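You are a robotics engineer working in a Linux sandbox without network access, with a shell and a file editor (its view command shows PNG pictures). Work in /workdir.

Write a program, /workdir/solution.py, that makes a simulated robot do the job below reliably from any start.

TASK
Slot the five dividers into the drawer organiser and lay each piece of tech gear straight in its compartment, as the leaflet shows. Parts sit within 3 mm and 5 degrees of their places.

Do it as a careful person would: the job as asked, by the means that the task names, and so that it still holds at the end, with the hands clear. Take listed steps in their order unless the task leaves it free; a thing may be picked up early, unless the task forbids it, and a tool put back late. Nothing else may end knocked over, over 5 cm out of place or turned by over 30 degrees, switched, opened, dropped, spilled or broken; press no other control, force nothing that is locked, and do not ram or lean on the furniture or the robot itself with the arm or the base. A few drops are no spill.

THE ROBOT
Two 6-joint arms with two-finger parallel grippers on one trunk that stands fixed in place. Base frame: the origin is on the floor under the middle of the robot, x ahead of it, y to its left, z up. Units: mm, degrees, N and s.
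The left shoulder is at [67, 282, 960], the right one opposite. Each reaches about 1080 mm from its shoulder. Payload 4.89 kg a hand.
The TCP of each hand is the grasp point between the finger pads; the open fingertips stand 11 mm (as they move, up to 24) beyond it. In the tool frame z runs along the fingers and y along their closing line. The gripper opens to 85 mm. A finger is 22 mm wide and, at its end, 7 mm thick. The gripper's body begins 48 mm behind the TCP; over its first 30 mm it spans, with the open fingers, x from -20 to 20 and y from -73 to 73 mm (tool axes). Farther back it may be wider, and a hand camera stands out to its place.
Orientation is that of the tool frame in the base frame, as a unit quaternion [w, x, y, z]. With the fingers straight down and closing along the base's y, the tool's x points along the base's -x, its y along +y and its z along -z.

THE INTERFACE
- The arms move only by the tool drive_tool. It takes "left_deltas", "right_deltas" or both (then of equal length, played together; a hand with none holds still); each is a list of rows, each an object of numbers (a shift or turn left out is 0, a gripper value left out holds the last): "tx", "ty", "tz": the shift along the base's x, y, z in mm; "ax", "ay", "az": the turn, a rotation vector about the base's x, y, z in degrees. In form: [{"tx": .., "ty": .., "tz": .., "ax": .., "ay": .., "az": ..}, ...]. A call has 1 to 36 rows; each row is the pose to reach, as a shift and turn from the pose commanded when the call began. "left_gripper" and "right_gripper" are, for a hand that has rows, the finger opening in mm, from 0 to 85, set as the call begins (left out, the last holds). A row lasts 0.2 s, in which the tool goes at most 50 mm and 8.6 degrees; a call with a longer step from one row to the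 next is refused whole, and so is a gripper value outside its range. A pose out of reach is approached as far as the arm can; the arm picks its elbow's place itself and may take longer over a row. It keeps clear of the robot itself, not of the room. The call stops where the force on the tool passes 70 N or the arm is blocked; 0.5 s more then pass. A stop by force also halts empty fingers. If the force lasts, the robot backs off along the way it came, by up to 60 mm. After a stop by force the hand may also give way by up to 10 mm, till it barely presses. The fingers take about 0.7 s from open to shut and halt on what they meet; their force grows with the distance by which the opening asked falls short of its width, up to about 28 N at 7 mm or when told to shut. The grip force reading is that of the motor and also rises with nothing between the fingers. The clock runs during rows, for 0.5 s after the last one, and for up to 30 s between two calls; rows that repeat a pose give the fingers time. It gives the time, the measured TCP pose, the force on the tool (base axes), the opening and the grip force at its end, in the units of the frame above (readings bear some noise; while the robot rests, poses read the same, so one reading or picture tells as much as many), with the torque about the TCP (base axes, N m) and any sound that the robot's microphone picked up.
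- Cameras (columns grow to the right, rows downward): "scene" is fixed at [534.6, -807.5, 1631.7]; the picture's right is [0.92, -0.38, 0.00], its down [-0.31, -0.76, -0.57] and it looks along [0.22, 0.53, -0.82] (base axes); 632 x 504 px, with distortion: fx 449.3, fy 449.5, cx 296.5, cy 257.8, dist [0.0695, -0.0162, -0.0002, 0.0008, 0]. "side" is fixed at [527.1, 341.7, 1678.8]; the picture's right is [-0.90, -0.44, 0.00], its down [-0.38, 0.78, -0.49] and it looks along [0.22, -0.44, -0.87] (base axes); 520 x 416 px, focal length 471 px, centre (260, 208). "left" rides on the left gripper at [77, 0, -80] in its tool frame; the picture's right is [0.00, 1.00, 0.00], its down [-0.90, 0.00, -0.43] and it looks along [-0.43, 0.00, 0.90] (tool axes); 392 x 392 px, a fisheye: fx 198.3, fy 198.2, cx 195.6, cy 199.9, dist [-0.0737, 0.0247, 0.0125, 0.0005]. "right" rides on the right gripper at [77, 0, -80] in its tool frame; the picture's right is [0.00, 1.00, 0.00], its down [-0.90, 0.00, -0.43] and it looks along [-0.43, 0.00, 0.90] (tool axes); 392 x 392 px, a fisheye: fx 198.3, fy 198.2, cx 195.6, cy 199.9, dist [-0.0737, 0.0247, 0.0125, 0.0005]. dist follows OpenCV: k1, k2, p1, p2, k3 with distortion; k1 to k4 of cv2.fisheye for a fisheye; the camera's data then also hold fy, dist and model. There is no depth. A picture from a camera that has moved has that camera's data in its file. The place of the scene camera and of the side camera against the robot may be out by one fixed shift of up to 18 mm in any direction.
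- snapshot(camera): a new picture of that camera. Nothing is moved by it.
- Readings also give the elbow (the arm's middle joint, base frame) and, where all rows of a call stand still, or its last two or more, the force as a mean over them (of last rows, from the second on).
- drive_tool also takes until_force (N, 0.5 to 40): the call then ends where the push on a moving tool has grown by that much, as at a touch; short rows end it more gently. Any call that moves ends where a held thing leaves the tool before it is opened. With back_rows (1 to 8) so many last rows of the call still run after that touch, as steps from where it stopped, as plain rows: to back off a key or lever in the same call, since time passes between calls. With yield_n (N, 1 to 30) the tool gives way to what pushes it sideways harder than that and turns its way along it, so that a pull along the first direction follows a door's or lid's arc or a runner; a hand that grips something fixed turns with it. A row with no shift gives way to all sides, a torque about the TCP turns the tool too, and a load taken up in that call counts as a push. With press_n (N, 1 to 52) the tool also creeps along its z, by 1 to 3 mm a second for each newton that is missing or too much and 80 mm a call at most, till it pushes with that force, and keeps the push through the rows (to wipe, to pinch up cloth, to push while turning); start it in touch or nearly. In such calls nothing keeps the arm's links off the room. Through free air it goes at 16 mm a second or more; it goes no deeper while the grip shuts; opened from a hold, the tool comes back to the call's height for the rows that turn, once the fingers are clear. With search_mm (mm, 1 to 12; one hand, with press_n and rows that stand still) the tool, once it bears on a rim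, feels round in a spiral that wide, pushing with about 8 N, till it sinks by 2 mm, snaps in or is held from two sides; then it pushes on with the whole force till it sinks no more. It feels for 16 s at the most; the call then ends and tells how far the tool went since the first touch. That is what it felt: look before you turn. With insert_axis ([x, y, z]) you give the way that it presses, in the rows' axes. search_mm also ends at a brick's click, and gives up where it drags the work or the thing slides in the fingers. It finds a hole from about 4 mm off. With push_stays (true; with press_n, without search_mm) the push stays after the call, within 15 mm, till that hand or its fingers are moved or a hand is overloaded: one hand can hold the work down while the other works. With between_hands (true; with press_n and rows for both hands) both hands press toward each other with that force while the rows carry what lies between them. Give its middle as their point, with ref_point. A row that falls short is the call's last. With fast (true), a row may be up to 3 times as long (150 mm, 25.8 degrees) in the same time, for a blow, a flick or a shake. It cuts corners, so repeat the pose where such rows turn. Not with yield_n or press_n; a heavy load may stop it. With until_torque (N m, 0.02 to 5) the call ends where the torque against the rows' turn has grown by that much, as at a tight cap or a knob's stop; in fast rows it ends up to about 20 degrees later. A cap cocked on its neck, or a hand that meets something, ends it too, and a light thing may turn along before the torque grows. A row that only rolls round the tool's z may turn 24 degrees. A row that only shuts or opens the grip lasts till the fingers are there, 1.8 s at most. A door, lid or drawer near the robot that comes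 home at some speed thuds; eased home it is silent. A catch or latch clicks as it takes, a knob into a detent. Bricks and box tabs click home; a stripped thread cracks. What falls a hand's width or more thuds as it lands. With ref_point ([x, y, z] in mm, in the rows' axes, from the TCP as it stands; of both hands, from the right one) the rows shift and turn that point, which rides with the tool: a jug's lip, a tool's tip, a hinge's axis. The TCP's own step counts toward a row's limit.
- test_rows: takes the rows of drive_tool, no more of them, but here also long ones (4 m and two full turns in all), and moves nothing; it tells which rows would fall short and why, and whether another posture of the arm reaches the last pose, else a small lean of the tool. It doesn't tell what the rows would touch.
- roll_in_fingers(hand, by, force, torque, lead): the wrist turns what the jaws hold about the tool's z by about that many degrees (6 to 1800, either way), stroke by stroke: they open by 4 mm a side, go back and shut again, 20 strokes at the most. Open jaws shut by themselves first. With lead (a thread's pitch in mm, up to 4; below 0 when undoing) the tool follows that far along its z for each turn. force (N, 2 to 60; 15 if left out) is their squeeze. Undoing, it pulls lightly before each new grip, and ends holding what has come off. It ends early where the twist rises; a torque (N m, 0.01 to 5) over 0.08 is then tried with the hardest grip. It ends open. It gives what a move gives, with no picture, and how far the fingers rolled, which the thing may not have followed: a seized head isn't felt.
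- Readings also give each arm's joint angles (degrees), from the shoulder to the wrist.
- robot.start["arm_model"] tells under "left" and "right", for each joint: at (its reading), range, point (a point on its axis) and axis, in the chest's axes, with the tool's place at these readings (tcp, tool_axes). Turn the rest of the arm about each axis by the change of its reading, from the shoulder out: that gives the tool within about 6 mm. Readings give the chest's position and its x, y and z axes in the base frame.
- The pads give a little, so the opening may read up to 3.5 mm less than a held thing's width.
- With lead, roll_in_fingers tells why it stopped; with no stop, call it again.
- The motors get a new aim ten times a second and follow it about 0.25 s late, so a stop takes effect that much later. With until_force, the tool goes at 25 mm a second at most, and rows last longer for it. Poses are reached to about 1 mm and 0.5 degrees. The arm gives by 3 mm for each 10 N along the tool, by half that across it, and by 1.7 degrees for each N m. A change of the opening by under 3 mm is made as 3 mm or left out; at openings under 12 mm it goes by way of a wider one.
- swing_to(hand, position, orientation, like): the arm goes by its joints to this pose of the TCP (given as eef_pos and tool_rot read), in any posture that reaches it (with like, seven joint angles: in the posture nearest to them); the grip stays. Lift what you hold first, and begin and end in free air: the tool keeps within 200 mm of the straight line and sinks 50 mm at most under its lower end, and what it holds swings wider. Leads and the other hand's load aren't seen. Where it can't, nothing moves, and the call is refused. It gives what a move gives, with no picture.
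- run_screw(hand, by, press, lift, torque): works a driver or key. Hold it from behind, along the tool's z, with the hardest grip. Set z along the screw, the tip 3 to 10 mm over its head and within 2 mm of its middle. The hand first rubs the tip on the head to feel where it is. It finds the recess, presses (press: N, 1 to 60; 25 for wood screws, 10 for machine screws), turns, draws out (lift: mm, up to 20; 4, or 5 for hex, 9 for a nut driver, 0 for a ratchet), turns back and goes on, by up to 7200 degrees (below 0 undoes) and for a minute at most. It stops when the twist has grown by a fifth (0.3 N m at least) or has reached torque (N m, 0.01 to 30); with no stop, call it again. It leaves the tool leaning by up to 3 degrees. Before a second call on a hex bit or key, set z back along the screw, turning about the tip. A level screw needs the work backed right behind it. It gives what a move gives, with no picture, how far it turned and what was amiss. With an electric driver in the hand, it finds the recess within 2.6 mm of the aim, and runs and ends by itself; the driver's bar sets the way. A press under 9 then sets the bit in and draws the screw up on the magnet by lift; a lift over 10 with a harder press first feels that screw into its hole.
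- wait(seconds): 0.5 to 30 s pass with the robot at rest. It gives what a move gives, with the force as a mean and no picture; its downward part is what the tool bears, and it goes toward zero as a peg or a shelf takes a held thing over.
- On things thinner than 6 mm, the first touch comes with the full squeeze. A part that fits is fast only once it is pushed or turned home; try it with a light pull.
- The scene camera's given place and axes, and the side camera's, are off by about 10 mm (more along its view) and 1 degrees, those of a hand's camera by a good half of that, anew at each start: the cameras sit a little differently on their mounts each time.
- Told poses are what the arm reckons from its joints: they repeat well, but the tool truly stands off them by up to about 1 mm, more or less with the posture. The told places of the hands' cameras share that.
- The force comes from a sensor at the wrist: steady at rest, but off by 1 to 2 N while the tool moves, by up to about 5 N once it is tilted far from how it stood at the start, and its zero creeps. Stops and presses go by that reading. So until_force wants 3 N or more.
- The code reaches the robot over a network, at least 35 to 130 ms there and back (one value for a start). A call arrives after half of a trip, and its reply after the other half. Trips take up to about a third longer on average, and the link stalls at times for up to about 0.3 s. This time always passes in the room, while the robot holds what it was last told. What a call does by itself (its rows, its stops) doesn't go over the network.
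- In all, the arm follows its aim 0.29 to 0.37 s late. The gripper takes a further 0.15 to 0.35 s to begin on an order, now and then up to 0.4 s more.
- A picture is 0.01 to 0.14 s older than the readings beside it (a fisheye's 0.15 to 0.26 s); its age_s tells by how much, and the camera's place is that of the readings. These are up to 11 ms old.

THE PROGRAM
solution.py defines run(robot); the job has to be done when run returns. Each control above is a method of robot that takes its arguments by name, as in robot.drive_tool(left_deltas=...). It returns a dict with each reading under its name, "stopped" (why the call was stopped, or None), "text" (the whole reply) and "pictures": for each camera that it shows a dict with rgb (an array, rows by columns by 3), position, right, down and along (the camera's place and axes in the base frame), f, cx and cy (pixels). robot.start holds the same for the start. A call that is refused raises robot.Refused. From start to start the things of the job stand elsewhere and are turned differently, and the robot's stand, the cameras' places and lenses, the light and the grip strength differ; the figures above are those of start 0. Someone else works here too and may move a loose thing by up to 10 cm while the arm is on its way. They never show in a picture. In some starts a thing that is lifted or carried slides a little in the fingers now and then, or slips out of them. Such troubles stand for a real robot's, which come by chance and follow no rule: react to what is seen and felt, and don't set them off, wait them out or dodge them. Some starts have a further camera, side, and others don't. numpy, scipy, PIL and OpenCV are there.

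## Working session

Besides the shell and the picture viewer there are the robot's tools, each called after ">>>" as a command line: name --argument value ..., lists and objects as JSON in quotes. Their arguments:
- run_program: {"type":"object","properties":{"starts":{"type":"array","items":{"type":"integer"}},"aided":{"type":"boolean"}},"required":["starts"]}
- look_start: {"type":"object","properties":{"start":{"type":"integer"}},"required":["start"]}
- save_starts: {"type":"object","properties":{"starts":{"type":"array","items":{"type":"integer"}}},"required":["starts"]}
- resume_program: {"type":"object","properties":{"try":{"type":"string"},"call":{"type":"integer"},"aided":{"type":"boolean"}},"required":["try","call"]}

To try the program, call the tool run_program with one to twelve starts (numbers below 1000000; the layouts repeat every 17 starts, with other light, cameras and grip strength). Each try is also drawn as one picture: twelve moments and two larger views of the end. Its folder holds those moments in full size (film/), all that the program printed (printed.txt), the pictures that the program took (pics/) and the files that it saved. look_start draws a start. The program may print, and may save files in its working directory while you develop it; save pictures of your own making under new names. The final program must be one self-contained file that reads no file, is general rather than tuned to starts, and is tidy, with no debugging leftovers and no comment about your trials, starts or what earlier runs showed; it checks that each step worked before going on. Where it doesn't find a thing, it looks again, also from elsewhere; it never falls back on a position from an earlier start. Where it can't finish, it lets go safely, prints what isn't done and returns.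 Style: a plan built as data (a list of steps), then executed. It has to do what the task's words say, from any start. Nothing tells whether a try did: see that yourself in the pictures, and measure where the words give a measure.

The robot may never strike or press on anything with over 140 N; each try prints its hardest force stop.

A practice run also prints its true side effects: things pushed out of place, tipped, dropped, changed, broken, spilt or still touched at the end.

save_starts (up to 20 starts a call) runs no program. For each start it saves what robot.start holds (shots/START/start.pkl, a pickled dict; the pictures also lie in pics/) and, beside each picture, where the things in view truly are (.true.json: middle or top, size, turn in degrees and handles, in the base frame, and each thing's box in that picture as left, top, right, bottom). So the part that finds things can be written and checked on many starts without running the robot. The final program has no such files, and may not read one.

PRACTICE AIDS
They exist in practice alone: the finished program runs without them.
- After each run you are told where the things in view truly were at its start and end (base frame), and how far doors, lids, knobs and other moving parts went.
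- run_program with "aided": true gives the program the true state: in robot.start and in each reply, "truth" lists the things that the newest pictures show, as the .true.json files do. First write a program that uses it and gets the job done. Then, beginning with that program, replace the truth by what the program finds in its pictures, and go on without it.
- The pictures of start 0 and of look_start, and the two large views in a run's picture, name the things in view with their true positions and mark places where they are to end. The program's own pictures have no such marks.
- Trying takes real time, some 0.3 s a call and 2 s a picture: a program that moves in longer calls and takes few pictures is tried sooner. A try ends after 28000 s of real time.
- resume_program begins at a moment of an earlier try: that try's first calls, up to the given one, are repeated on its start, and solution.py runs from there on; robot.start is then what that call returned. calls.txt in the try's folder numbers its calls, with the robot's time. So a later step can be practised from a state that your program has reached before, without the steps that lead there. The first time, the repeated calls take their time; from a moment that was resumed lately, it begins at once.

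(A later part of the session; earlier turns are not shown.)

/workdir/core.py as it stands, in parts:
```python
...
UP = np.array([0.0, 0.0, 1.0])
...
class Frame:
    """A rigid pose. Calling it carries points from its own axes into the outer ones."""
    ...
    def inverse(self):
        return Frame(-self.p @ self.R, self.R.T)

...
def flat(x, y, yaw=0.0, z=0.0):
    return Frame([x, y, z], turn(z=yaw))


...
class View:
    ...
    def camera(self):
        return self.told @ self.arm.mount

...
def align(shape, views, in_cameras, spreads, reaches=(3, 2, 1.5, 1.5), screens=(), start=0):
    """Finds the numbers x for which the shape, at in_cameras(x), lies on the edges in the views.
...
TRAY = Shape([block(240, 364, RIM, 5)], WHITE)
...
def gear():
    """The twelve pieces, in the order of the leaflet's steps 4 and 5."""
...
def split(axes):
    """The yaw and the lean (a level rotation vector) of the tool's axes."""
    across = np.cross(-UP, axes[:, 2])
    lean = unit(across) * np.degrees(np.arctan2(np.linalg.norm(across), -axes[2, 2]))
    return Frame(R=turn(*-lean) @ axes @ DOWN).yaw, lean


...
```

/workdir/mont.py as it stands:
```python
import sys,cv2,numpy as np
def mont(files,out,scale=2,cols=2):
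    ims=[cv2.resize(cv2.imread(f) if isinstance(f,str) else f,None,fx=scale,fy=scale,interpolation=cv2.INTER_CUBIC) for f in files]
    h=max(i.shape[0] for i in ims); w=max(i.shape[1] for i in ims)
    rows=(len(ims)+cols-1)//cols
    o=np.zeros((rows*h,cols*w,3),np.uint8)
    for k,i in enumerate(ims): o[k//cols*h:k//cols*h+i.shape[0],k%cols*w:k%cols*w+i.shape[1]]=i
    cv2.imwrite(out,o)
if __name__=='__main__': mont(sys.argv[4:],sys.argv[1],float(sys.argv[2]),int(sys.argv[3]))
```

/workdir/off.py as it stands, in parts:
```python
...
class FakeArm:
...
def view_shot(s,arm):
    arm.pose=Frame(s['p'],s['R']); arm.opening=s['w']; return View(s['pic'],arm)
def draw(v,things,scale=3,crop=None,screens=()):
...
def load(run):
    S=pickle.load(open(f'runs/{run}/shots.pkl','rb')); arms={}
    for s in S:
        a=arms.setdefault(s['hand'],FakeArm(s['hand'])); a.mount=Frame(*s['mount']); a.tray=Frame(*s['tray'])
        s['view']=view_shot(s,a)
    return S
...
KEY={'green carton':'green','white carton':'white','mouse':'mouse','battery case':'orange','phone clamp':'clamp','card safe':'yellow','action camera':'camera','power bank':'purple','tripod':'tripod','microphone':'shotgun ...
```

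>>> run_program --starts '[2,4,6]' --aided true

```text
start 2: the program ran to its end; ended at 1144 s after 538 calls; force stops 0; side effects: none; picture: runs/015_start2/film.png
truly, at the start (base frame, mm): drawer organiser middle [732.0, -202.0, 757.0], turned -89.0 degrees; long divider middle [882.0, -192.0, 758.0], turned -89.0 degrees; long divider middle [906.0, -191.0, 758.0], turned -89.0 degrees; short divider middle [930.0, -191.0, 758.0], turned -89.0 degrees; short divider middle [954.0, -191.0, 758.0], turned -89.0 degrees; short divider middle [978.0, -190.0, 758.0], turned -89.0 degrees; pink travel mouse middle [751.0, -442.0, 755.0], turned -3.0 degrees; green clip microphone carton middle [722.0, 41.0, 757.0], turned -4.0 degrees; purple power bank middle [692.0, 155.0, 752.0], turned -176.0 degrees; mini shotgun microphone middle [814.0, -593.0, 757.0], turned 72.0 degrees; white watch strap carton middle [882.0, 205.0, 752.0], turned -49.0 degrees; folded red tripod middle [977.0, -541.0, 753.0], turned 86.0 degrees; blue phone clamp middle [966.0, 54.0, 756.0], turned 90.0 degrees; orange battery case middle [892.0, -682.0, 750.0], turned 97.0 degrees; grey action camera middle [634.0, -582.0, 761.0], turned 145.0 degrees; yellow card safe middle [873.0, 69.0, 750.0], turned -96.0 degrees
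truly, at the end (base frame, mm): drawer organiser middle [732.0, -202.0, 757.0], turned -89.0 degrees; long divider middle [700.0, -203.0, 758.0], turned -89.0 degrees; long divider middle [764.0, -202.0, 758.0], turned -89.0 degrees; short divider middle [731.0, -137.0, 758.0], turned -179.0 degrees; short divider middle [732.0, -202.0, 758.0], turned -179.0 degrees; short divider middle [733.0, -267.0, 758.0], turned 1.0 degrees; pink travel mouse middle [655.0, -77.0, 759.0], turned -92.0 degrees; green clip microphone carton middle [805.0, -81.0, 761.0], turned -88.0 degrees; purple power bank middle [809.0, -324.0, 756.0], turned -89.0 degrees; mini shotgun microphone middle [659.0, -326.0, 761.0], turned -89.0 degrees; white watch strap carton middle [730.0, -77.0, 756.0], turned -90.0 degrees; folded red tripod middle [735.0, -323.0, 757.0], turned -90.0 degrees; blue phone clamp middle [656.0, -173.0, 760.0], turned -179.0 degrees; orange battery case middle [810.0, -222.0, 754.0], turned 177.0 degrees; grey action camera middle [656.0, -235.0, 765.0], turned 0.0 degrees; yellow card safe middle [809.0, -231.0, 774.0], turned -166.0 degrees

start 4: the program ran to its end; ended at 918 s after 441 calls; force stops 0; side effects: none; picture: runs/015_start4/film.png
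truly, at the start (base frame, mm): drawer organiser middle [727.0, -126.0, 757.0], turned -88.0 degrees; long divider middle [890.0, -110.0, 758.0], turned -90.0 degrees; long divider middle [914.0, -110.0, 758.0], turned -90.0 degrees; short divider middle [938.0, -110.0, 758.0], turned -90.0 degrees; short divider middle [962.0, -110.0, 758.0], turned -90.0 degrees; short divider middle [986.0, -110.0, 758.0], turned -90.0 degrees; pink travel mouse middle [701.0, -497.0, 755.0], turned 169.0 degrees; green clip microphone carton middle [665.0, 107.0, 757.0], turned 3.0 degrees; purple power bank middle [838.0, 213.0, 752.0], turned 3.0 degrees; mini shotgun microphone middle [665.0, -403.0, 757.0], turned 180.0 degrees; white watch strap carton middle [755.0, 341.0, 752.0], turned -174.0 degrees; folded red tripod middle [820.0, -472.0, 753.0], turned 164.0 degrees; blue phone clamp middle [639.0, 208.0, 756.0], turned 135.0 degrees; orange battery case middle [899.0, -587.0, 750.0], turned 160.0 degrees; grey action camera middle [816.0, -546.0, 761.0], turned -37.0 degrees; yellow card safe middle [867.0, 132.0, 750.0], turned -70.0 degrees
truly, at the end (base frame, mm): drawer organiser middle [727.0, -126.0, 757.0], turned -88.0 degrees; long divider middle [695.0, -128.0, 758.0], turned -88.0 degrees; long divider middle [759.0, -125.0, 758.0], turned -88.0 degrees; short divider middle [725.0, -61.0, 758.0], turned -178.0 degrees; short divider middle [727.0, -126.0, 758.0], turned -178.0 degrees; short divider middle [730.0, -191.0, 758.0], turned -178.0 degrees; pink travel mouse middle [648.0, -2.0, 759.0], turned -90.0 degrees; green clip microphone carton middle [798.0, 0.0, 761.0], turned -88.0 degrees; purple power bank middle [822.0, -23.0, 790.0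], turned -45.0 degrees; mini shotgun microphone middle [663.0, -354.0, 758.0], turned -150.0 degrees; white watch strap carton middle [726.0, 4.0, 771.0], turned 94.0 degrees; folded red tripod middle [732.0, -247.0, 757.0], turned -87.0 degrees; blue phone clamp middle [651.0, -97.0, 760.0], turned -178.0 degrees; orange battery case middle [800.0, -87.0, 754.0], turned -177.0 degrees; grey action camera middle [816.0, -546.0, 761.0], turned -37.0 degrees; yellow card safe middle [803.0, -156.0, 754.0], turned -178.0 degrees

start 6: the program ran to its end; ended at 1091 s after 520 calls; force stops 0; side effects: none; picture: runs/015_start6/film.png
truly, at the start (base frame, mm): drawer organiser middle [721.0, -220.0, 757.0], turned -90.0 degrees; long divider middle [881.0, -204.0, 758.0], turned -88.0 degrees; long divider middle [905.0, -203.0, 758.0], turned -88.0 degrees; short divider middle [929.0, -202.0, 758.0], turned -88.0 degrees; short divider middle [953.0, -201.0, 758.0], turned -88.0 degrees; short divider middle [977.0, -200.0, 758.0], turned -88.0 degrees; pink travel mouse middle [680.0, -497.0, 755.0], turned 8.0 degrees; green clip microphone carton middle [656.0, 41.0, 757.0], turned -17.0 degrees; purple power bank middle [947.0, 173.0, 752.0], turned -39.0 degrees; mini shotgun microphone middle [828.0, -496.0, 757.0], turned -104.0 degrees; white watch strap carton middle [801.0, 224.0, 752.0], turned 152.0 degrees; folded red tripod middle [923.0, -575.0, 753.0], turned -129.0 degrees; blue phone clamp middle [764.0, 50.0, 756.0], turned 51.0 degrees; orange battery case middle [780.0, -610.0, 750.0], turned 115.0 degrees; grey action camera middle [1041.0, -475.0, 761.0], turned -51.0 degrees; yellow card safe middle [982.0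, 53.0, 750.0], turned 117.0 degrees
truly, at the end (base frame, mm): drawer organiser middle [729.0, -173.0, 757.0], turned -95.0 degrees; long divider middle [697.0, -170.0, 758.0], turned -95.0 degrees; long divider middle [761.0, -177.0, 758.0], turned -95.0 degrees; short divider middle [718.0, -107.0, 777.0], turned 174.0 degrees; short divider middle [729.0, -173.0, 758.0], turned -5.0 degrees; short divider middle [720.0, -237.0, 776.0], turned 173.0 degrees; pink travel mouse middle [657.0, -295.0, 769.0], turned -91.0 degrees; green clip microphone carton middle [762.0, -5.0, 791.0], turned -67.0 degrees; purple power bank middle [780.0, 66.0, 752.0], turned -47.0 degrees; mini shotgun microphone middle [752.0, -433.0, 758.0], turned -99.0 degrees; white watch strap carton middle [796.0, 117.0, 752.0], turned 135.0 degrees; folded red tripod middle [804.0, -411.0, 753.0], turned -78.0 degrees; blue phone clamp middle [718.0, 44.0, 756.0], turned 69.0 degrees; orange battery case middle [792.0, -221.0, 754.0], turned 166.0 degrees; grey action camera middle [652.0, -247.0, 784.0], turned -7.0 degrees; yellow card safe middle [849.0, -162.0, 784.0], turned 161.0 degrees
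```

```bash
cd /workdir; for r in 2 4 6; do echo == $r; grep -h "landed\|GAVE\|STOP\|SETBACK\|CHAOS\|Trace\|twist -\?0\.[1-9]\|SOUND" runs/015_start$r/log.txt | grep -v "SETBACK it slipped" | sed "s/'size': [^]]*], //; s/{'name': //; s/'//g; s/\.0//g; s/stopped in //" | cut -c1-150; done; sed -n '/long divider 1/,/green/p' runs/015_start6/log.txt | grep -v "held\|closed" | cut -c1-110 | head -48
```

```text
== 2
[185]   CHAOS drop at 13 of 13
[199]   landed green clip microphone carton, centre: [805, -81, 761], yaw: -88, tilt: 0, foot_top_z: [744, 778]}
[232]   CHAOS drop at 13 of 13
[246]   landed pink travel mouse, centre: [655, -77, 759], yaw: -92, tilt: 0, foot_top_z: [744, 775]}
[251]   SETBACK it isnt where it was
[264]   landed orange battery case, centre: [840, -678, 750], yaw: 94, tilt: 0, foot_top_z: [740, 760]}
[275]   CHAOS drop at 10 of 13
[289]   landed orange battery case, centre: [810, -221, 754], yaw: 176, tilt: 0, foot_top_z: [744, 764]}
[300]   CHAOS drop at 3 of 6
[314]   landed None
[326]   CHAOS drop at 14 of 14
[340]   landed blue phone clamp, centre: [656, -172, 760], yaw: -178, tilt: 0, foot_top_z: [744, 777]}
[353]   CHAOS drop at 13 of 13
[367]   landed yellow card safe, centre: [809, -231, 774], yaw: -167, tilt: 0, foot_top_z: [764, 785]}
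[378]   CHAOS drop at 18 of 18
[392]   landed None
[401]   SETBACK the fingers didnt close on it
[415]   landed grey action camera, centre: [630, -589, 761], yaw: 149, tilt: 0, foot_top_z: [740, 782]}
[424]   SETBACK the fingers didnt close on it
[438]   landed grey action camera, centre: [621, -600, 761], yaw: 161, tilt: 0, foot_top_z: [740, 782]}
[451]   CHAOS drop at 29 of 29
[465]   landed grey action camera, centre: [656, -235, 765], yaw: 0, tilt: 0, foot_top_z: [744, 786]}
[500]   CHAOS drop at 26 of 27
[514]   landed folded red tripod, centre: [735, -323, 757], yaw: -90, tilt: 0, foot_top_z: [744, 770]}
== 4
[205]   CHAOS drop at 11 of 14
[219]   landed white watch strap carton, centre: [724, 32, 777], yaw: 99, tilt: 27, foot_top_z: [744, 810]}
[231]   CHAOS drop at 15 of 15
[245]   landed pink travel mouse, centre: [648, -2, 759], yaw: -90, tilt: 0, foot_top_z: [744, 775]}
[256]   CHAOS drop at 12 of 13
[270]   landed orange battery case, centre: [800, -87, 754], yaw: -177, tilt: 0, foot_top_z: [744, 764]}
[281]   CHAOS drop at 2 of 7
[295]   landed None
[306]   CHAOS drop at 8 of 8
[320]   landed blue phone clamp, centre: [651, -97, 760], yaw: -178, tilt: 0, foot_top_z: [744, 777]}
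[363]   GAVE UP action camera no way to take it was found
[375]   CHAOS drop at 7 of 15
[389]   landed purple power bank, centre: [822, -23, 790], yaw: -45, tilt: 0, foot_top_z: [778, 802]}
[401]   CHAOS drop at 16 of 16
[415]   landed folded red tripod, centre: [732, -247, 757], yaw: -87, tilt: 0, foot_top_z: [744, 770]}
[426]   CHAOS drop at 4 of 14
[440]   landed mini shotgun microphone, centre: [663, -354, 758], yaw: -150, tilt: 3, foot_top_z: [740, 777]}
== 6
[120]   twist -0.11
[185]   CHAOS drop at 6 of 11
[199]   landed green clip microphone carton, centre: [742, -47, 791], yaw: -63, tilt: 2, foot_top_z: [772, 810]}
[210]   CHAOS drop at 3 of 9
[224]   landed white watch strap carton, centre: [795, 115, 752], yaw: 133, tilt: 180, foot_top_z: [740, 764]}
[236]   CHAOS drop at 8 of 15
[250]   landed pink travel mouse, centre: [669, -295, 779], yaw: -69, tilt: 38, foot_top_z: [737, 821]}
[261]   CHAOS drop at 11 of 11
[275]   landed orange battery case, centre: [792, -221, 754], yaw: 166, tilt: 180, foot_top_z: [744, 764]}
[282]   SETBACK the fingers met something
[295]   landed None
[300]   SETBACK it isnt where it was
[313]   landed blue phone clamp, centre: [762, 48, 756], yaw: 51, tilt: 0, foot_top_z: [740, 773]}
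[317]   SETBACK it isnt where it was
[330]   landed blue phone clamp, centre: [762, 48, 756], yaw: 51, tilt: 0, foot_top_z: [740, 773]}
[334]   SETBACK it isnt where it was
[347]   landed blue phone clamp, centre: [762, 48, 756], yaw: 51, tilt: 0, foot_top_z: [740, 773]}
[351]   SETBACK it isnt where it was
[364]   landed blue phone clamp, centre: [762, 48, 756], yaw: 51, tilt: 0, foot_top_z: [740, 773]}
[376]   CHAOS drop at 6 of 10
[390]   landed yellow card safe, centre: [849, -162, 784], yaw: 161, tilt: 0, foot_top_z: [774, 795]}
[403]   CHAOS drop at 21 of 28
[417]   landed None
[428]   CHAOS drop at 11 of 12
[442]   landed grey action camera, centre: [652, -247, 784], yaw: -7, tilt: 14, foot_top_z: [757, 812]}
[454]   CHAOS drop at 3 of 7
[468]   landed purple power bank, centre: [780, 66, 752], yaw: -47, tilt: 0, foot_top_z: [740, 764]}
[468]   GAVE UP power bank no way to take it was found
[480]   CHAOS drop at 5 of 8
[494]   landed folded red tripod, centre: [804, -411, 753], yaw: -78, tilt: 90, foot_top_z: [740, 766]}
[505]   CHAOS drop at 2 of 6
[519]   landed mini shotgun microphone, centre: [752, -433, 758], yaw: -99, tilt: 4, foot_top_z: [739, 777]}
[59] long divider 1 right cost 0.4 open 14.0 [92.  0. -0.  0.] [ 0.   0.  32.3]
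[64]   sight [0.2 0.1 0. ] -0.1 0.97
[74]   twist -0.04
[75]   down True [ 0.7  0.7 -0.7] 3.8
[83]   check [ 0.7 -0.3  0. ] -0.2 0.97 truth [0.9 0.7 0.4] 0 [354.0, 4.0, 28.0]
[83] long divider 2 right cost 0.4 open 14.0 [92.  0. -0.  0.] [ 0.   0.  32.3]
[87]   sight [ 0.4 -0.4  0. ] -0.2 0.98
[97]   twist -0.03
[98]   down True [0.3 0.6 0.5] 3.8
[106]   check [-0.1 -0.7  0. ] -0.0 0.96 truth [-0.5  0.7  0.4] 0 [354.0, 4.0, 28.0]
[106] short divider 1 right cost 0.3 open 14.0 [92.  0. -0.  0.] [ 0.   0.  32.3]
[110]   sight [-0.1 -0.5  0. ] -0.3 1.0
[120]   twist -0.11
[121]   down True [ 0.4  0.3 16.2] 3.8
[128]   check [ 0.2 -1.2  0. ] -0.1 0.82 truth [ 0.7  0.1 18.4] 0 [230.0, 4.0, 28.0]
[128] short divider 2 right cost 0.7 open 14.0 [-88.  10.   0.  -0.] [ 2.3  0.  33.8]
[133]   sight [-0.1 -1.   0. ] -0.3 1.0
[143]   twist -0.0
[144]   down True [-0.1 -0.1  0.3] 3.8
[151]   check [-0.3  0.1  0. ] -0.0 1.0 truth [ 0.7 -0.7  0.4] 0 [230.0, 4.0, 28.0]
[151] short divider 3 right cost 2.5 open 19.5 [92.  0. -6.  0.] [-0.  -1.4 32.9]
[155]   sight [ 0.2 -1.   0. ] -0.3 0.98
[165]   twist -0.09
[166]   down True [ 0.6 -0.1 16.9] 3.8
[173]   check [-0.3 -0.6  0. ] -0.4 0.78 truth [ 0.9  0.3 18.4] -1 [230.0, 4.0, 28.0]
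[173] green carton left cost 0.2 open 64.0 [-17.   0.  -0.   0.] [ 0.  0. 31.]
```

```bash
cd /workdir
cat > t10.py <<'EOF'
from off import *
S=pickle.load(open('runs/015_start6/shots.pkl','rb')); last=None
for s in S:
    t=[(t['centre'],t['yaw']) for t in s['truth'] or [] if 'organiser' in t['name']]
    if t and t!=last: print(s['call'],s['tag'],t,s['p'].round()); last=t
ims=[]
for r,tags in (('015_start2',['hover action camera']),('015_start6',['top phone clamp','hover phone clamp'])):
    S=pickle.load(open(f'runs/{r}/shots.pkl','rb'))
    for tag in tags:
        for s in [s for s in S if s['tag']==tag][:2 if 'camera' in tag else 1]:
            a=FakeArm(); a.mount=Frame(*s['mount']); v=view_shot(s,a); th=[g for g in gear() if g.name in tag][0]
            ims.append(draw(v,[(th.shape,Frame(*s['pose']))] if 'pose' in s else [],2))
mont(ims,'v/a.png',0.8,2)
EOF
python3 t10.py; grep -A3 "^.[0-9]*. action camera" runs/015_start2/log.txt | cut -c1-120;  grep -A1 "^.[0-9]*. phone clamp" runs/015_start6/log.txt | cut -c1-120 | head -5
```

```text
3  [([721.0, -220.0, 757.0], -90.0)] [ 757. -160.  980.]
238 lost mouse [([729.0, -173.0, 757.0], -95.0)] [ 653. -222.  821.]
[392] action camera right cost 9.6 open 44.5 [144.  -9.  18.   0.] [-13.2  -0.8  47.5]
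[397]   sight [ 1.  -0.3  0. ] 0.2 0.79
[401]   closed 30.0 38.6 [-2.5  0.6  5.2] [ 0.14 -0.36  0.  ]
[401]   SETBACK the fingers didn't close on it
--
[415] action camera right cost 13.9 open 44.5 [144.   2.  35.  -0.] [-17.3  -0.4  48.3]
[420]   sight [2.  0.7 0. ] 0.1 0.83
[424]   closed 33.5 39.2 [-1.5 -0.5  1.3] [ 0.04 -0.21 -0.09]
[424]   SETBACK the fingers didn't close on it
--
[438] action camera right cost 4.9 open 41.5 [161.   6.  -2.   0.] [-11.    4.3  43.4]
[443]   sight [0.3 1.  0. ] -0.1 0.78
[447]   closed 26.0 36.6 [-0.8  0.3  1.1] [-0.01 -0.03 -0.01]
[448]   held [ 0.1  0.9  3.  -1.6 -3.2 -0.3] 0.84 131 truth [ 0.1  0.3 -1.8] -0 [60.0, 32.0, 42.0]
[295] phone clamp right cost 0.7 open 46.0 [51.  0. -0.  0.] [ 0.   0.  26.2]
[300]   sight [-4.5  4.4  0. ] -7.5 0.31
--
[313] phone clamp right cost 0.7 open 46.0 [51.  0. -0.  0.] [ 0.   0.  26.2]
[317]   sight [-0.7  3.9  0. ] -7.3 0.31
```

View /workdir/v/a.png

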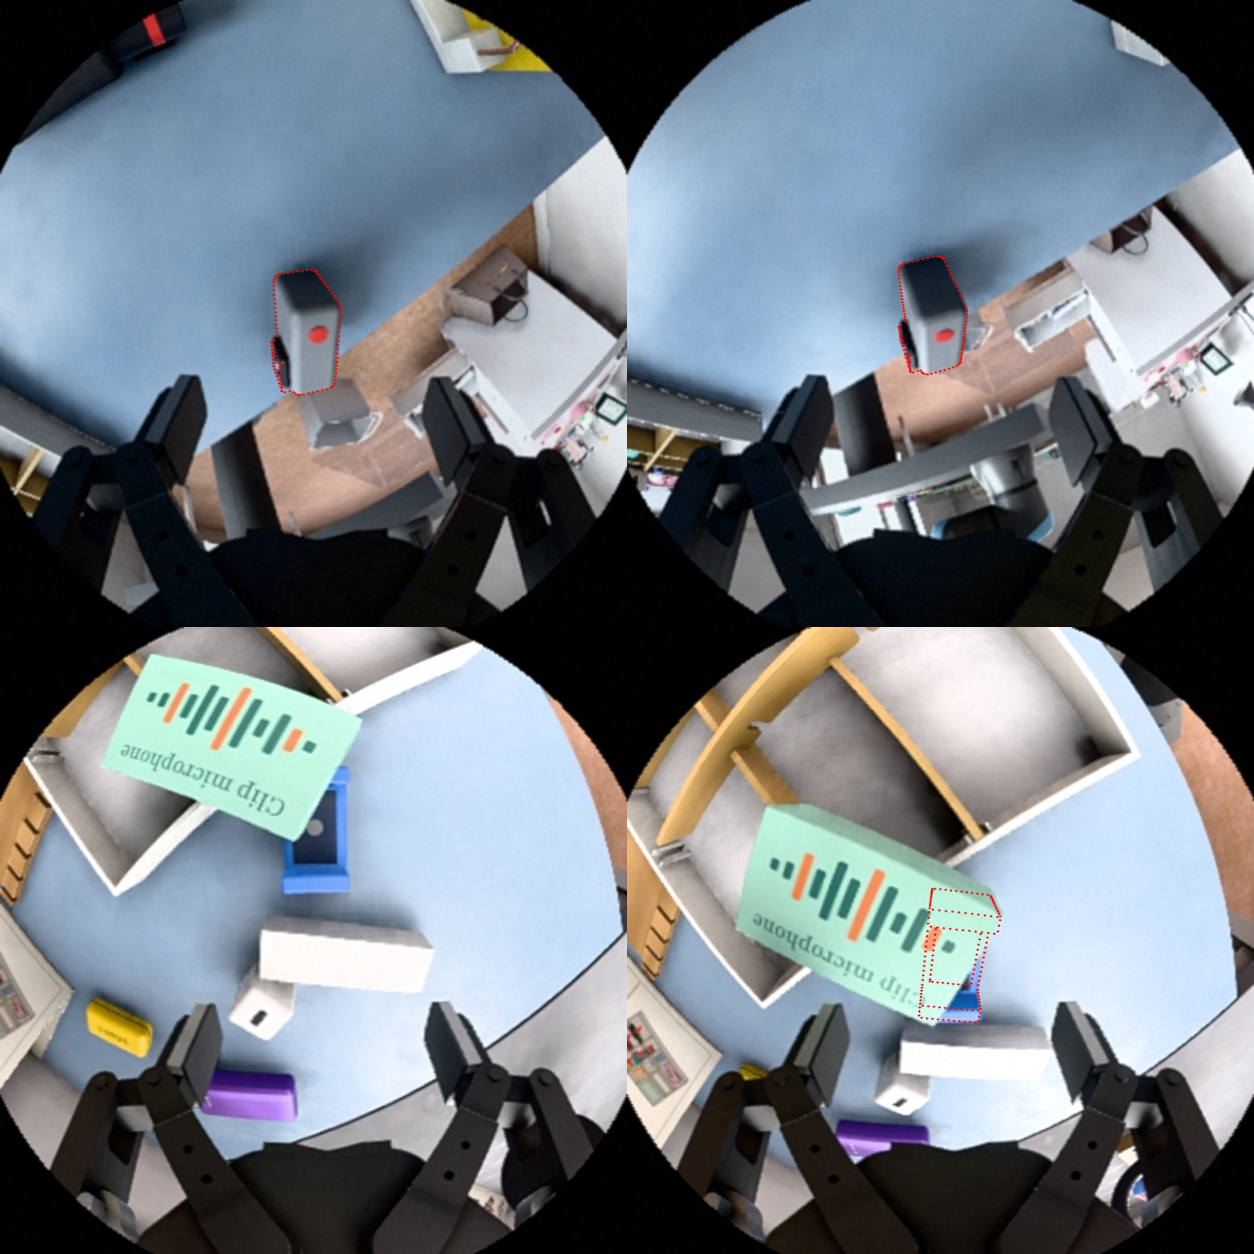

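```bash
cd /workdir
python3 - <<'EOF'
import pickle,numpy as np
s=pickle.load(open('shots/2/start.pkl','rb'))
for h in ('left','right'):
    m=s['arm_model'][h]; print(h,m['at'],m['range'])
print(s['text'][-700:])
EOF
cat > t10.py <<'EOF'
from off import *
ims=[]
for r,tags in (('015_start6',['microphone','tripod','mouse','battery case','action camera','earbud case']),('015_start4',['microphone','charger','white carton']),('015_start2',['card safe','charger','earbud case'])):
    S=pickle.load(open(f'runs/{r}/shots.pkl','rb'))
    for tag in tags:
        L=[s for s in S if s['tag']=='lost '+tag][-5:]; s=L[1]; a=FakeArm(); a.mount=Frame(*s['mount']); v=view_shot(s,a)
        t=[t for t in s['truth'] if KEY.get(tag,'zz') in t['name']]
        c=t[0]['centre'] if t else np.r_[s['at'][0][:2],760]
        ims.append(draw(v,[],2.5,(c,62)))
mont(ims,'v/a.png',1,4)
EOF
python3 t10.py
```

```text
left [4.71, 10.39, 0.0, 90.1, 100.53, 89.98, 4.7] [[-170.0, 170.0], [-95.0, 112.0], [0.0, 0.0], [2.0, 164.0], [-66.0, 273.0], [-170.0, 170.0], [-175.0, 175.0]]
right [-7.13, 8.35, 0.0, 102.47, 110.87, 89.99, -7.09] [[-170.0, 170.0], [-95.0, 112.0], [0.0, 0.0], [2.0, 164.0], [-66.0, 273.0], [-170.0, 170.0], [-175.0, 175.0]]
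t: 0.0
left_eef_pos: [609.4, 240.0, 1064.8]
left_tool_rot: [0.001, 0.0, 1.0, 0.0]
left_force: [0.0, 0.0, 0.0]
left_wrist_torque: [0.0, 0.0, 0.0]
left_gripper_width: 85.2
left_finger_force: 0.0
left_joint angles: [4.7, 10.4, 0.0, 90.1, 100.5, 90.0, 4.7]
left_elbow: [136.1, 407.2, 1378.1]
right_eef_pos: [600.7, -352.7, 999.3]
right_tool_rot: [0.001, 0.001, 1.0, 0.0]
right_force: [0.0, 0.0, 0.0]
right_wrist_torque: [0.0, 0.0, 0.0]
right_gripper_width: 85.2
right_finger_force: 0.1
right_joint angles: [-7.1, 8.3, 0.0, 102.5, 110.9, 90.0, -7.1]
right_elbow: [122.0, -421.0, 1380.0]
chest position: [-0.0, -0.0, 959.9]
chest axes: [[1.0, -0.0004, 0.0], [0.0004, 1.0, 0.0], [0.0, 0.0, 1.0]]
```

View /workdir/v/a.png

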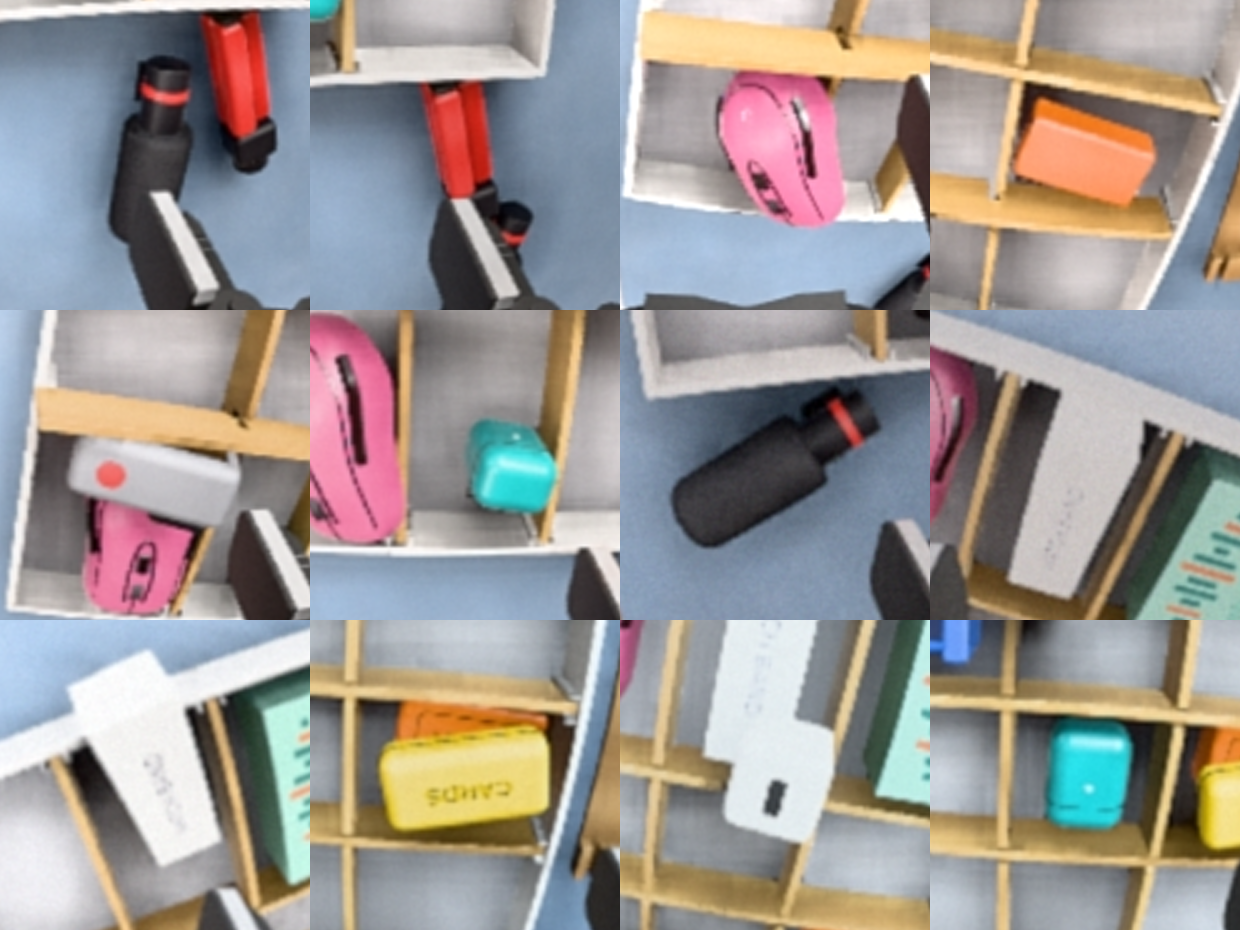

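```bash
cd /workdir
cat >> off.py <<'EOF'
def load2(run):
    S=pickle.load(open(f'runs/{run}/shots.pkl','rb'))
    for s in S:
        a=FakeArm(s['hand']); a.mount=Frame(*s['mount']); a.tray=Frame(*s['tray']) if s['tray'] else None
        s['view']=view_shot(s,a); s['run']=run
    return S
def truth_of(s,th,near=None):
    key=KEY.get(th.name) or th.name[:-2]; c=[t for t in s['truth'] or [] if key in t['name']]
    if not c: return None
    return min(c,key=lambda t:np.linalg.norm(t['centre']-(s['p'] if near is None else near)))
def true_frame(t,th,z=None):
    return flat(*t['centre'][:2],t['yaw'],t['foot_top_z'][0] if z is None else z)@flat(3*(th.name=='tripod'),0)
def groups(S,kind,name):
    """runs of consecutive shots with that tag"""
    out=[]; last=-9
    for k,s in enumerate(S):
        if s['tag']==f'{kind} {name}':
            if k!=last+1: out.append([])
            out[-1].append(s); s['k']=k; last=k
    return out
EOF
cat > t11.py <<'EOF'
from off import *
RS={r:load2(r) for r in ('015_start2','015_start4','015_start6')}
for th in gear():
    out=[]
    for r,S in RS.items():
        for g in groups(S,'top',th.name)[:1]:
            top,hov=g[0],S[g[0]['k']+1]; t=truth_of(hov,th)
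            if not t or np.linalg.norm(t['centre'][:2]-hov['pose'][0][:2])>4: continue
            f=true_frame(t,th,top['tray'][0][2]); row=[]
            for V,sz in (([hov['view']],.01),([top['view']],.01),([top['view'],hov['view']],1.5)):
                cams=[v.camera.inverse() for v in V]
                x,sh,n=align(th.shape,V,lambda x:[c@f@flat(*x) for c in cams],(10,10,10,sz),(4,3,2,1.5,1.5))
                row.append(f'{x[0]:5.1f}{x[1]:5.1f}{x[2]:5.1f} {sh:.2f}')
            print(f'{th.name[:12]:12s}',r[-2:],top['hand'][0],' | '.join(row),f'z{x[3]:.1f}','cam',(f.inverse()(hov['view'].camera.p))[:2].round())
EOF
python3 t11.py
cat > t10.py <<'EOF'
from off import *
ims=[]; G={g.name:g for g in gear()}
for r in ('014_start3','015_start2'):
    S=load2(r)
    for s in S:
        if s['tag'] in ('closed mouse','hover mouse','top mouse','closed tripod'):
            th=G[s['tag'].split()[1]]; f=true_frame(truth_of(s,th),th,s['tray'][0][2]); ims.append(draw(s['view'],[(th.shape,f)],3.5,(f.p+15*UP,62)))
mont(ims,'v/a.png',1,4)
EOF
python3 t10.py
```

```text
green carton t2 l   1.1 -1.4 -0.5 0.97 |   1.4 -1.3 -0.6 0.99 |   1.3 -1.3 -0.5 0.98 z0.0 cam [-79.  -1.]
green carton t4 l   1.1  1.5 -0.0 1.00 |   1.1  1.9  0.0 1.00 |   1.1  1.8  0.1 0.99 z-0.2 cam [-78.   1.]
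green carton t6 l   0.6 -0.7 -0.1 0.98 |   0.4 -1.0 -0.2 1.00 |   0.5 -0.9 -0.2 0.99 z-0.2 cam [-75.   1.]
white carton t2 l   1.4  0.0 -0.2 0.99 |   1.3  0.1 -0.2 1.00 |   1.3  0.0 -0.2 0.99 z0.4 cam [-77.  -2.]
white carton t4 l  -0.8 -0.8 -0.3 1.00 |  -0.9 -1.4 -0.3 1.00 |  -0.9 -1.2 -0.1 0.99 z-0.3 cam [78. -0.]
white carton t6 l  -0.4  0.6  0.2 0.99 |  -0.6  0.6  0.1 1.00 |  -0.5  0.6  0.1 0.99 z0.1 cam [75.  0.]
mouse        t2 r  -0.8  0.4 -0.1 0.77 |  -1.0  0.0 -0.1 0.85 |  -0.9  0.3 -0.5 0.77 z0.0 cam [-88.   0.]
mouse        t4 r  -0.0  0.1 -1.0 0.69 |  -0.5  0.2 -0.1 0.90 |  -0.4  0.2 -0.3 0.84 z0.4 cam [62. -1.]
mouse        t6 r  -1.0  1.1  0.2 0.79 |  -0.8  1.1 -0.4 0.90 |  -0.9  1.1 -0.1 0.86 z-0.1 cam [-94.   5.]
battery case t4 r   0.8  0.3 -0.1 0.98 |   0.4  0.4 -0.4 1.00 |   0.5  0.4 -0.2 0.99 z0.1 cam [75.  2.]
battery case t6 r   1.9  0.6  0.1 0.98 |   1.0  0.3  0.0 0.97 |   1.2  0.4  0.1 0.96 z-1.0 cam [83.  3.]
phone clamp  t2 l  -0.5 -0.3  0.4 0.64 |  -1.3 -1.7  0.3 0.61 |  -1.2 -0.6  0.8 0.55 z0.1 cam [116.  17.]
phone clamp  t4 r  -0.8  0.3 -0.4 0.62 |  -1.1  0.0  0.7 0.92 |  -1.0  0.3 -0.1 0.76 z-0.6 cam [75.  0.]
card safe    t2 r   0.1 -0.7 -0.3 1.00 |  -0.9 -0.3  0.1 0.94 |   0.3 -0.6 -0.2 0.93 z0.5 cam [120.   1.]
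card safe    t4 r   0.6  0.1  0.6 0.92 |   1.0 -0.5 -0.4 0.95 |   0.9 -0.5 -0.3 0.87 z0.4 cam [ 73. -35.]
card safe    t6 l  -2.1 -0.3  0.2 1.00 |  -0.7 -0.1  0.4 0.97 |  -2.6 -0.3  0.2 0.94 z-0.5 cam [135.  -0.]
action camer t2 r   0.8  0.9  0.5 0.77 |   0.1  1.2 -0.4 0.85 |   0.2  1.1 -0.3 0.76 z0.1 cam [-110.  -37.]
action camer t6 r   0.5 -0.1  1.3 0.67 |  -0.1 -0.4 -0.2 0.97 |   0.1 -0.1  0.6 0.79 z-0.3 cam [-118.  -26.]
power bank   t2 r   0.0 -0.2 -0.1 0.87 |   0.9  0.2 -0.3 0.80 |   0.6  0.2 -0.2 0.85 z0.8 cam [76.  2.]
power bank   t4 l   1.0  1.4  0.5 0.83 |   0.5  0.9 -1.8 0.66 |   0.2 -0.2  0.0 0.65 z0.7 cam [-140.    1.]
power bank   t6 l   0.9 -0.5  0.2 0.94 |   1.2  0.1  0.7 0.88 |   0.6 -0.3  0.1 0.88 z0.4 cam [-84.  -1.]
tripod       t2 r  -2.1  0.2  0.3 0.75 |  -0.5  0.5  0.2 0.78 |  -1.4  0.2  0.3 0.84 z-2.5 cam [81. 10.]
tripod       t4 r  -0.5  0.4  0.0 0.70 |  -0.5  0.2 -0.5 0.82 |  -2.1  0.3 -0.1 0.82 z-1.1 cam [80.  1.]
tripod       t6 r  -1.9 -0.9  0.3 0.76 |   0.4 -1.1  0.4 0.78 |  -0.7 -1.1 -0.0 0.86 z-3.5 cam [86. -1.]
microphone   t2 r  -0.5 -0.6 -0.5 1.00 |  -0.0 -0.7 -0.4 0.93 |  -0.1 -0.6 -0.4 0.97 z0.1 cam [79. -1.]
microphone   t4 r   0.8  0.7 -0.3 0.98 |   0.8  0.6 -0.4 0.99 |   0.8  0.6 -0.3 0.99 z-0.3 cam [79.  1.]
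microphone   t6 r   0.2 -0.6  0.0 0.95 |   0.3 -0.4  0.0 0.98 |   0.3 -0.5  0.1 0.98 z-0.1 cam [-77.  -4.]
```

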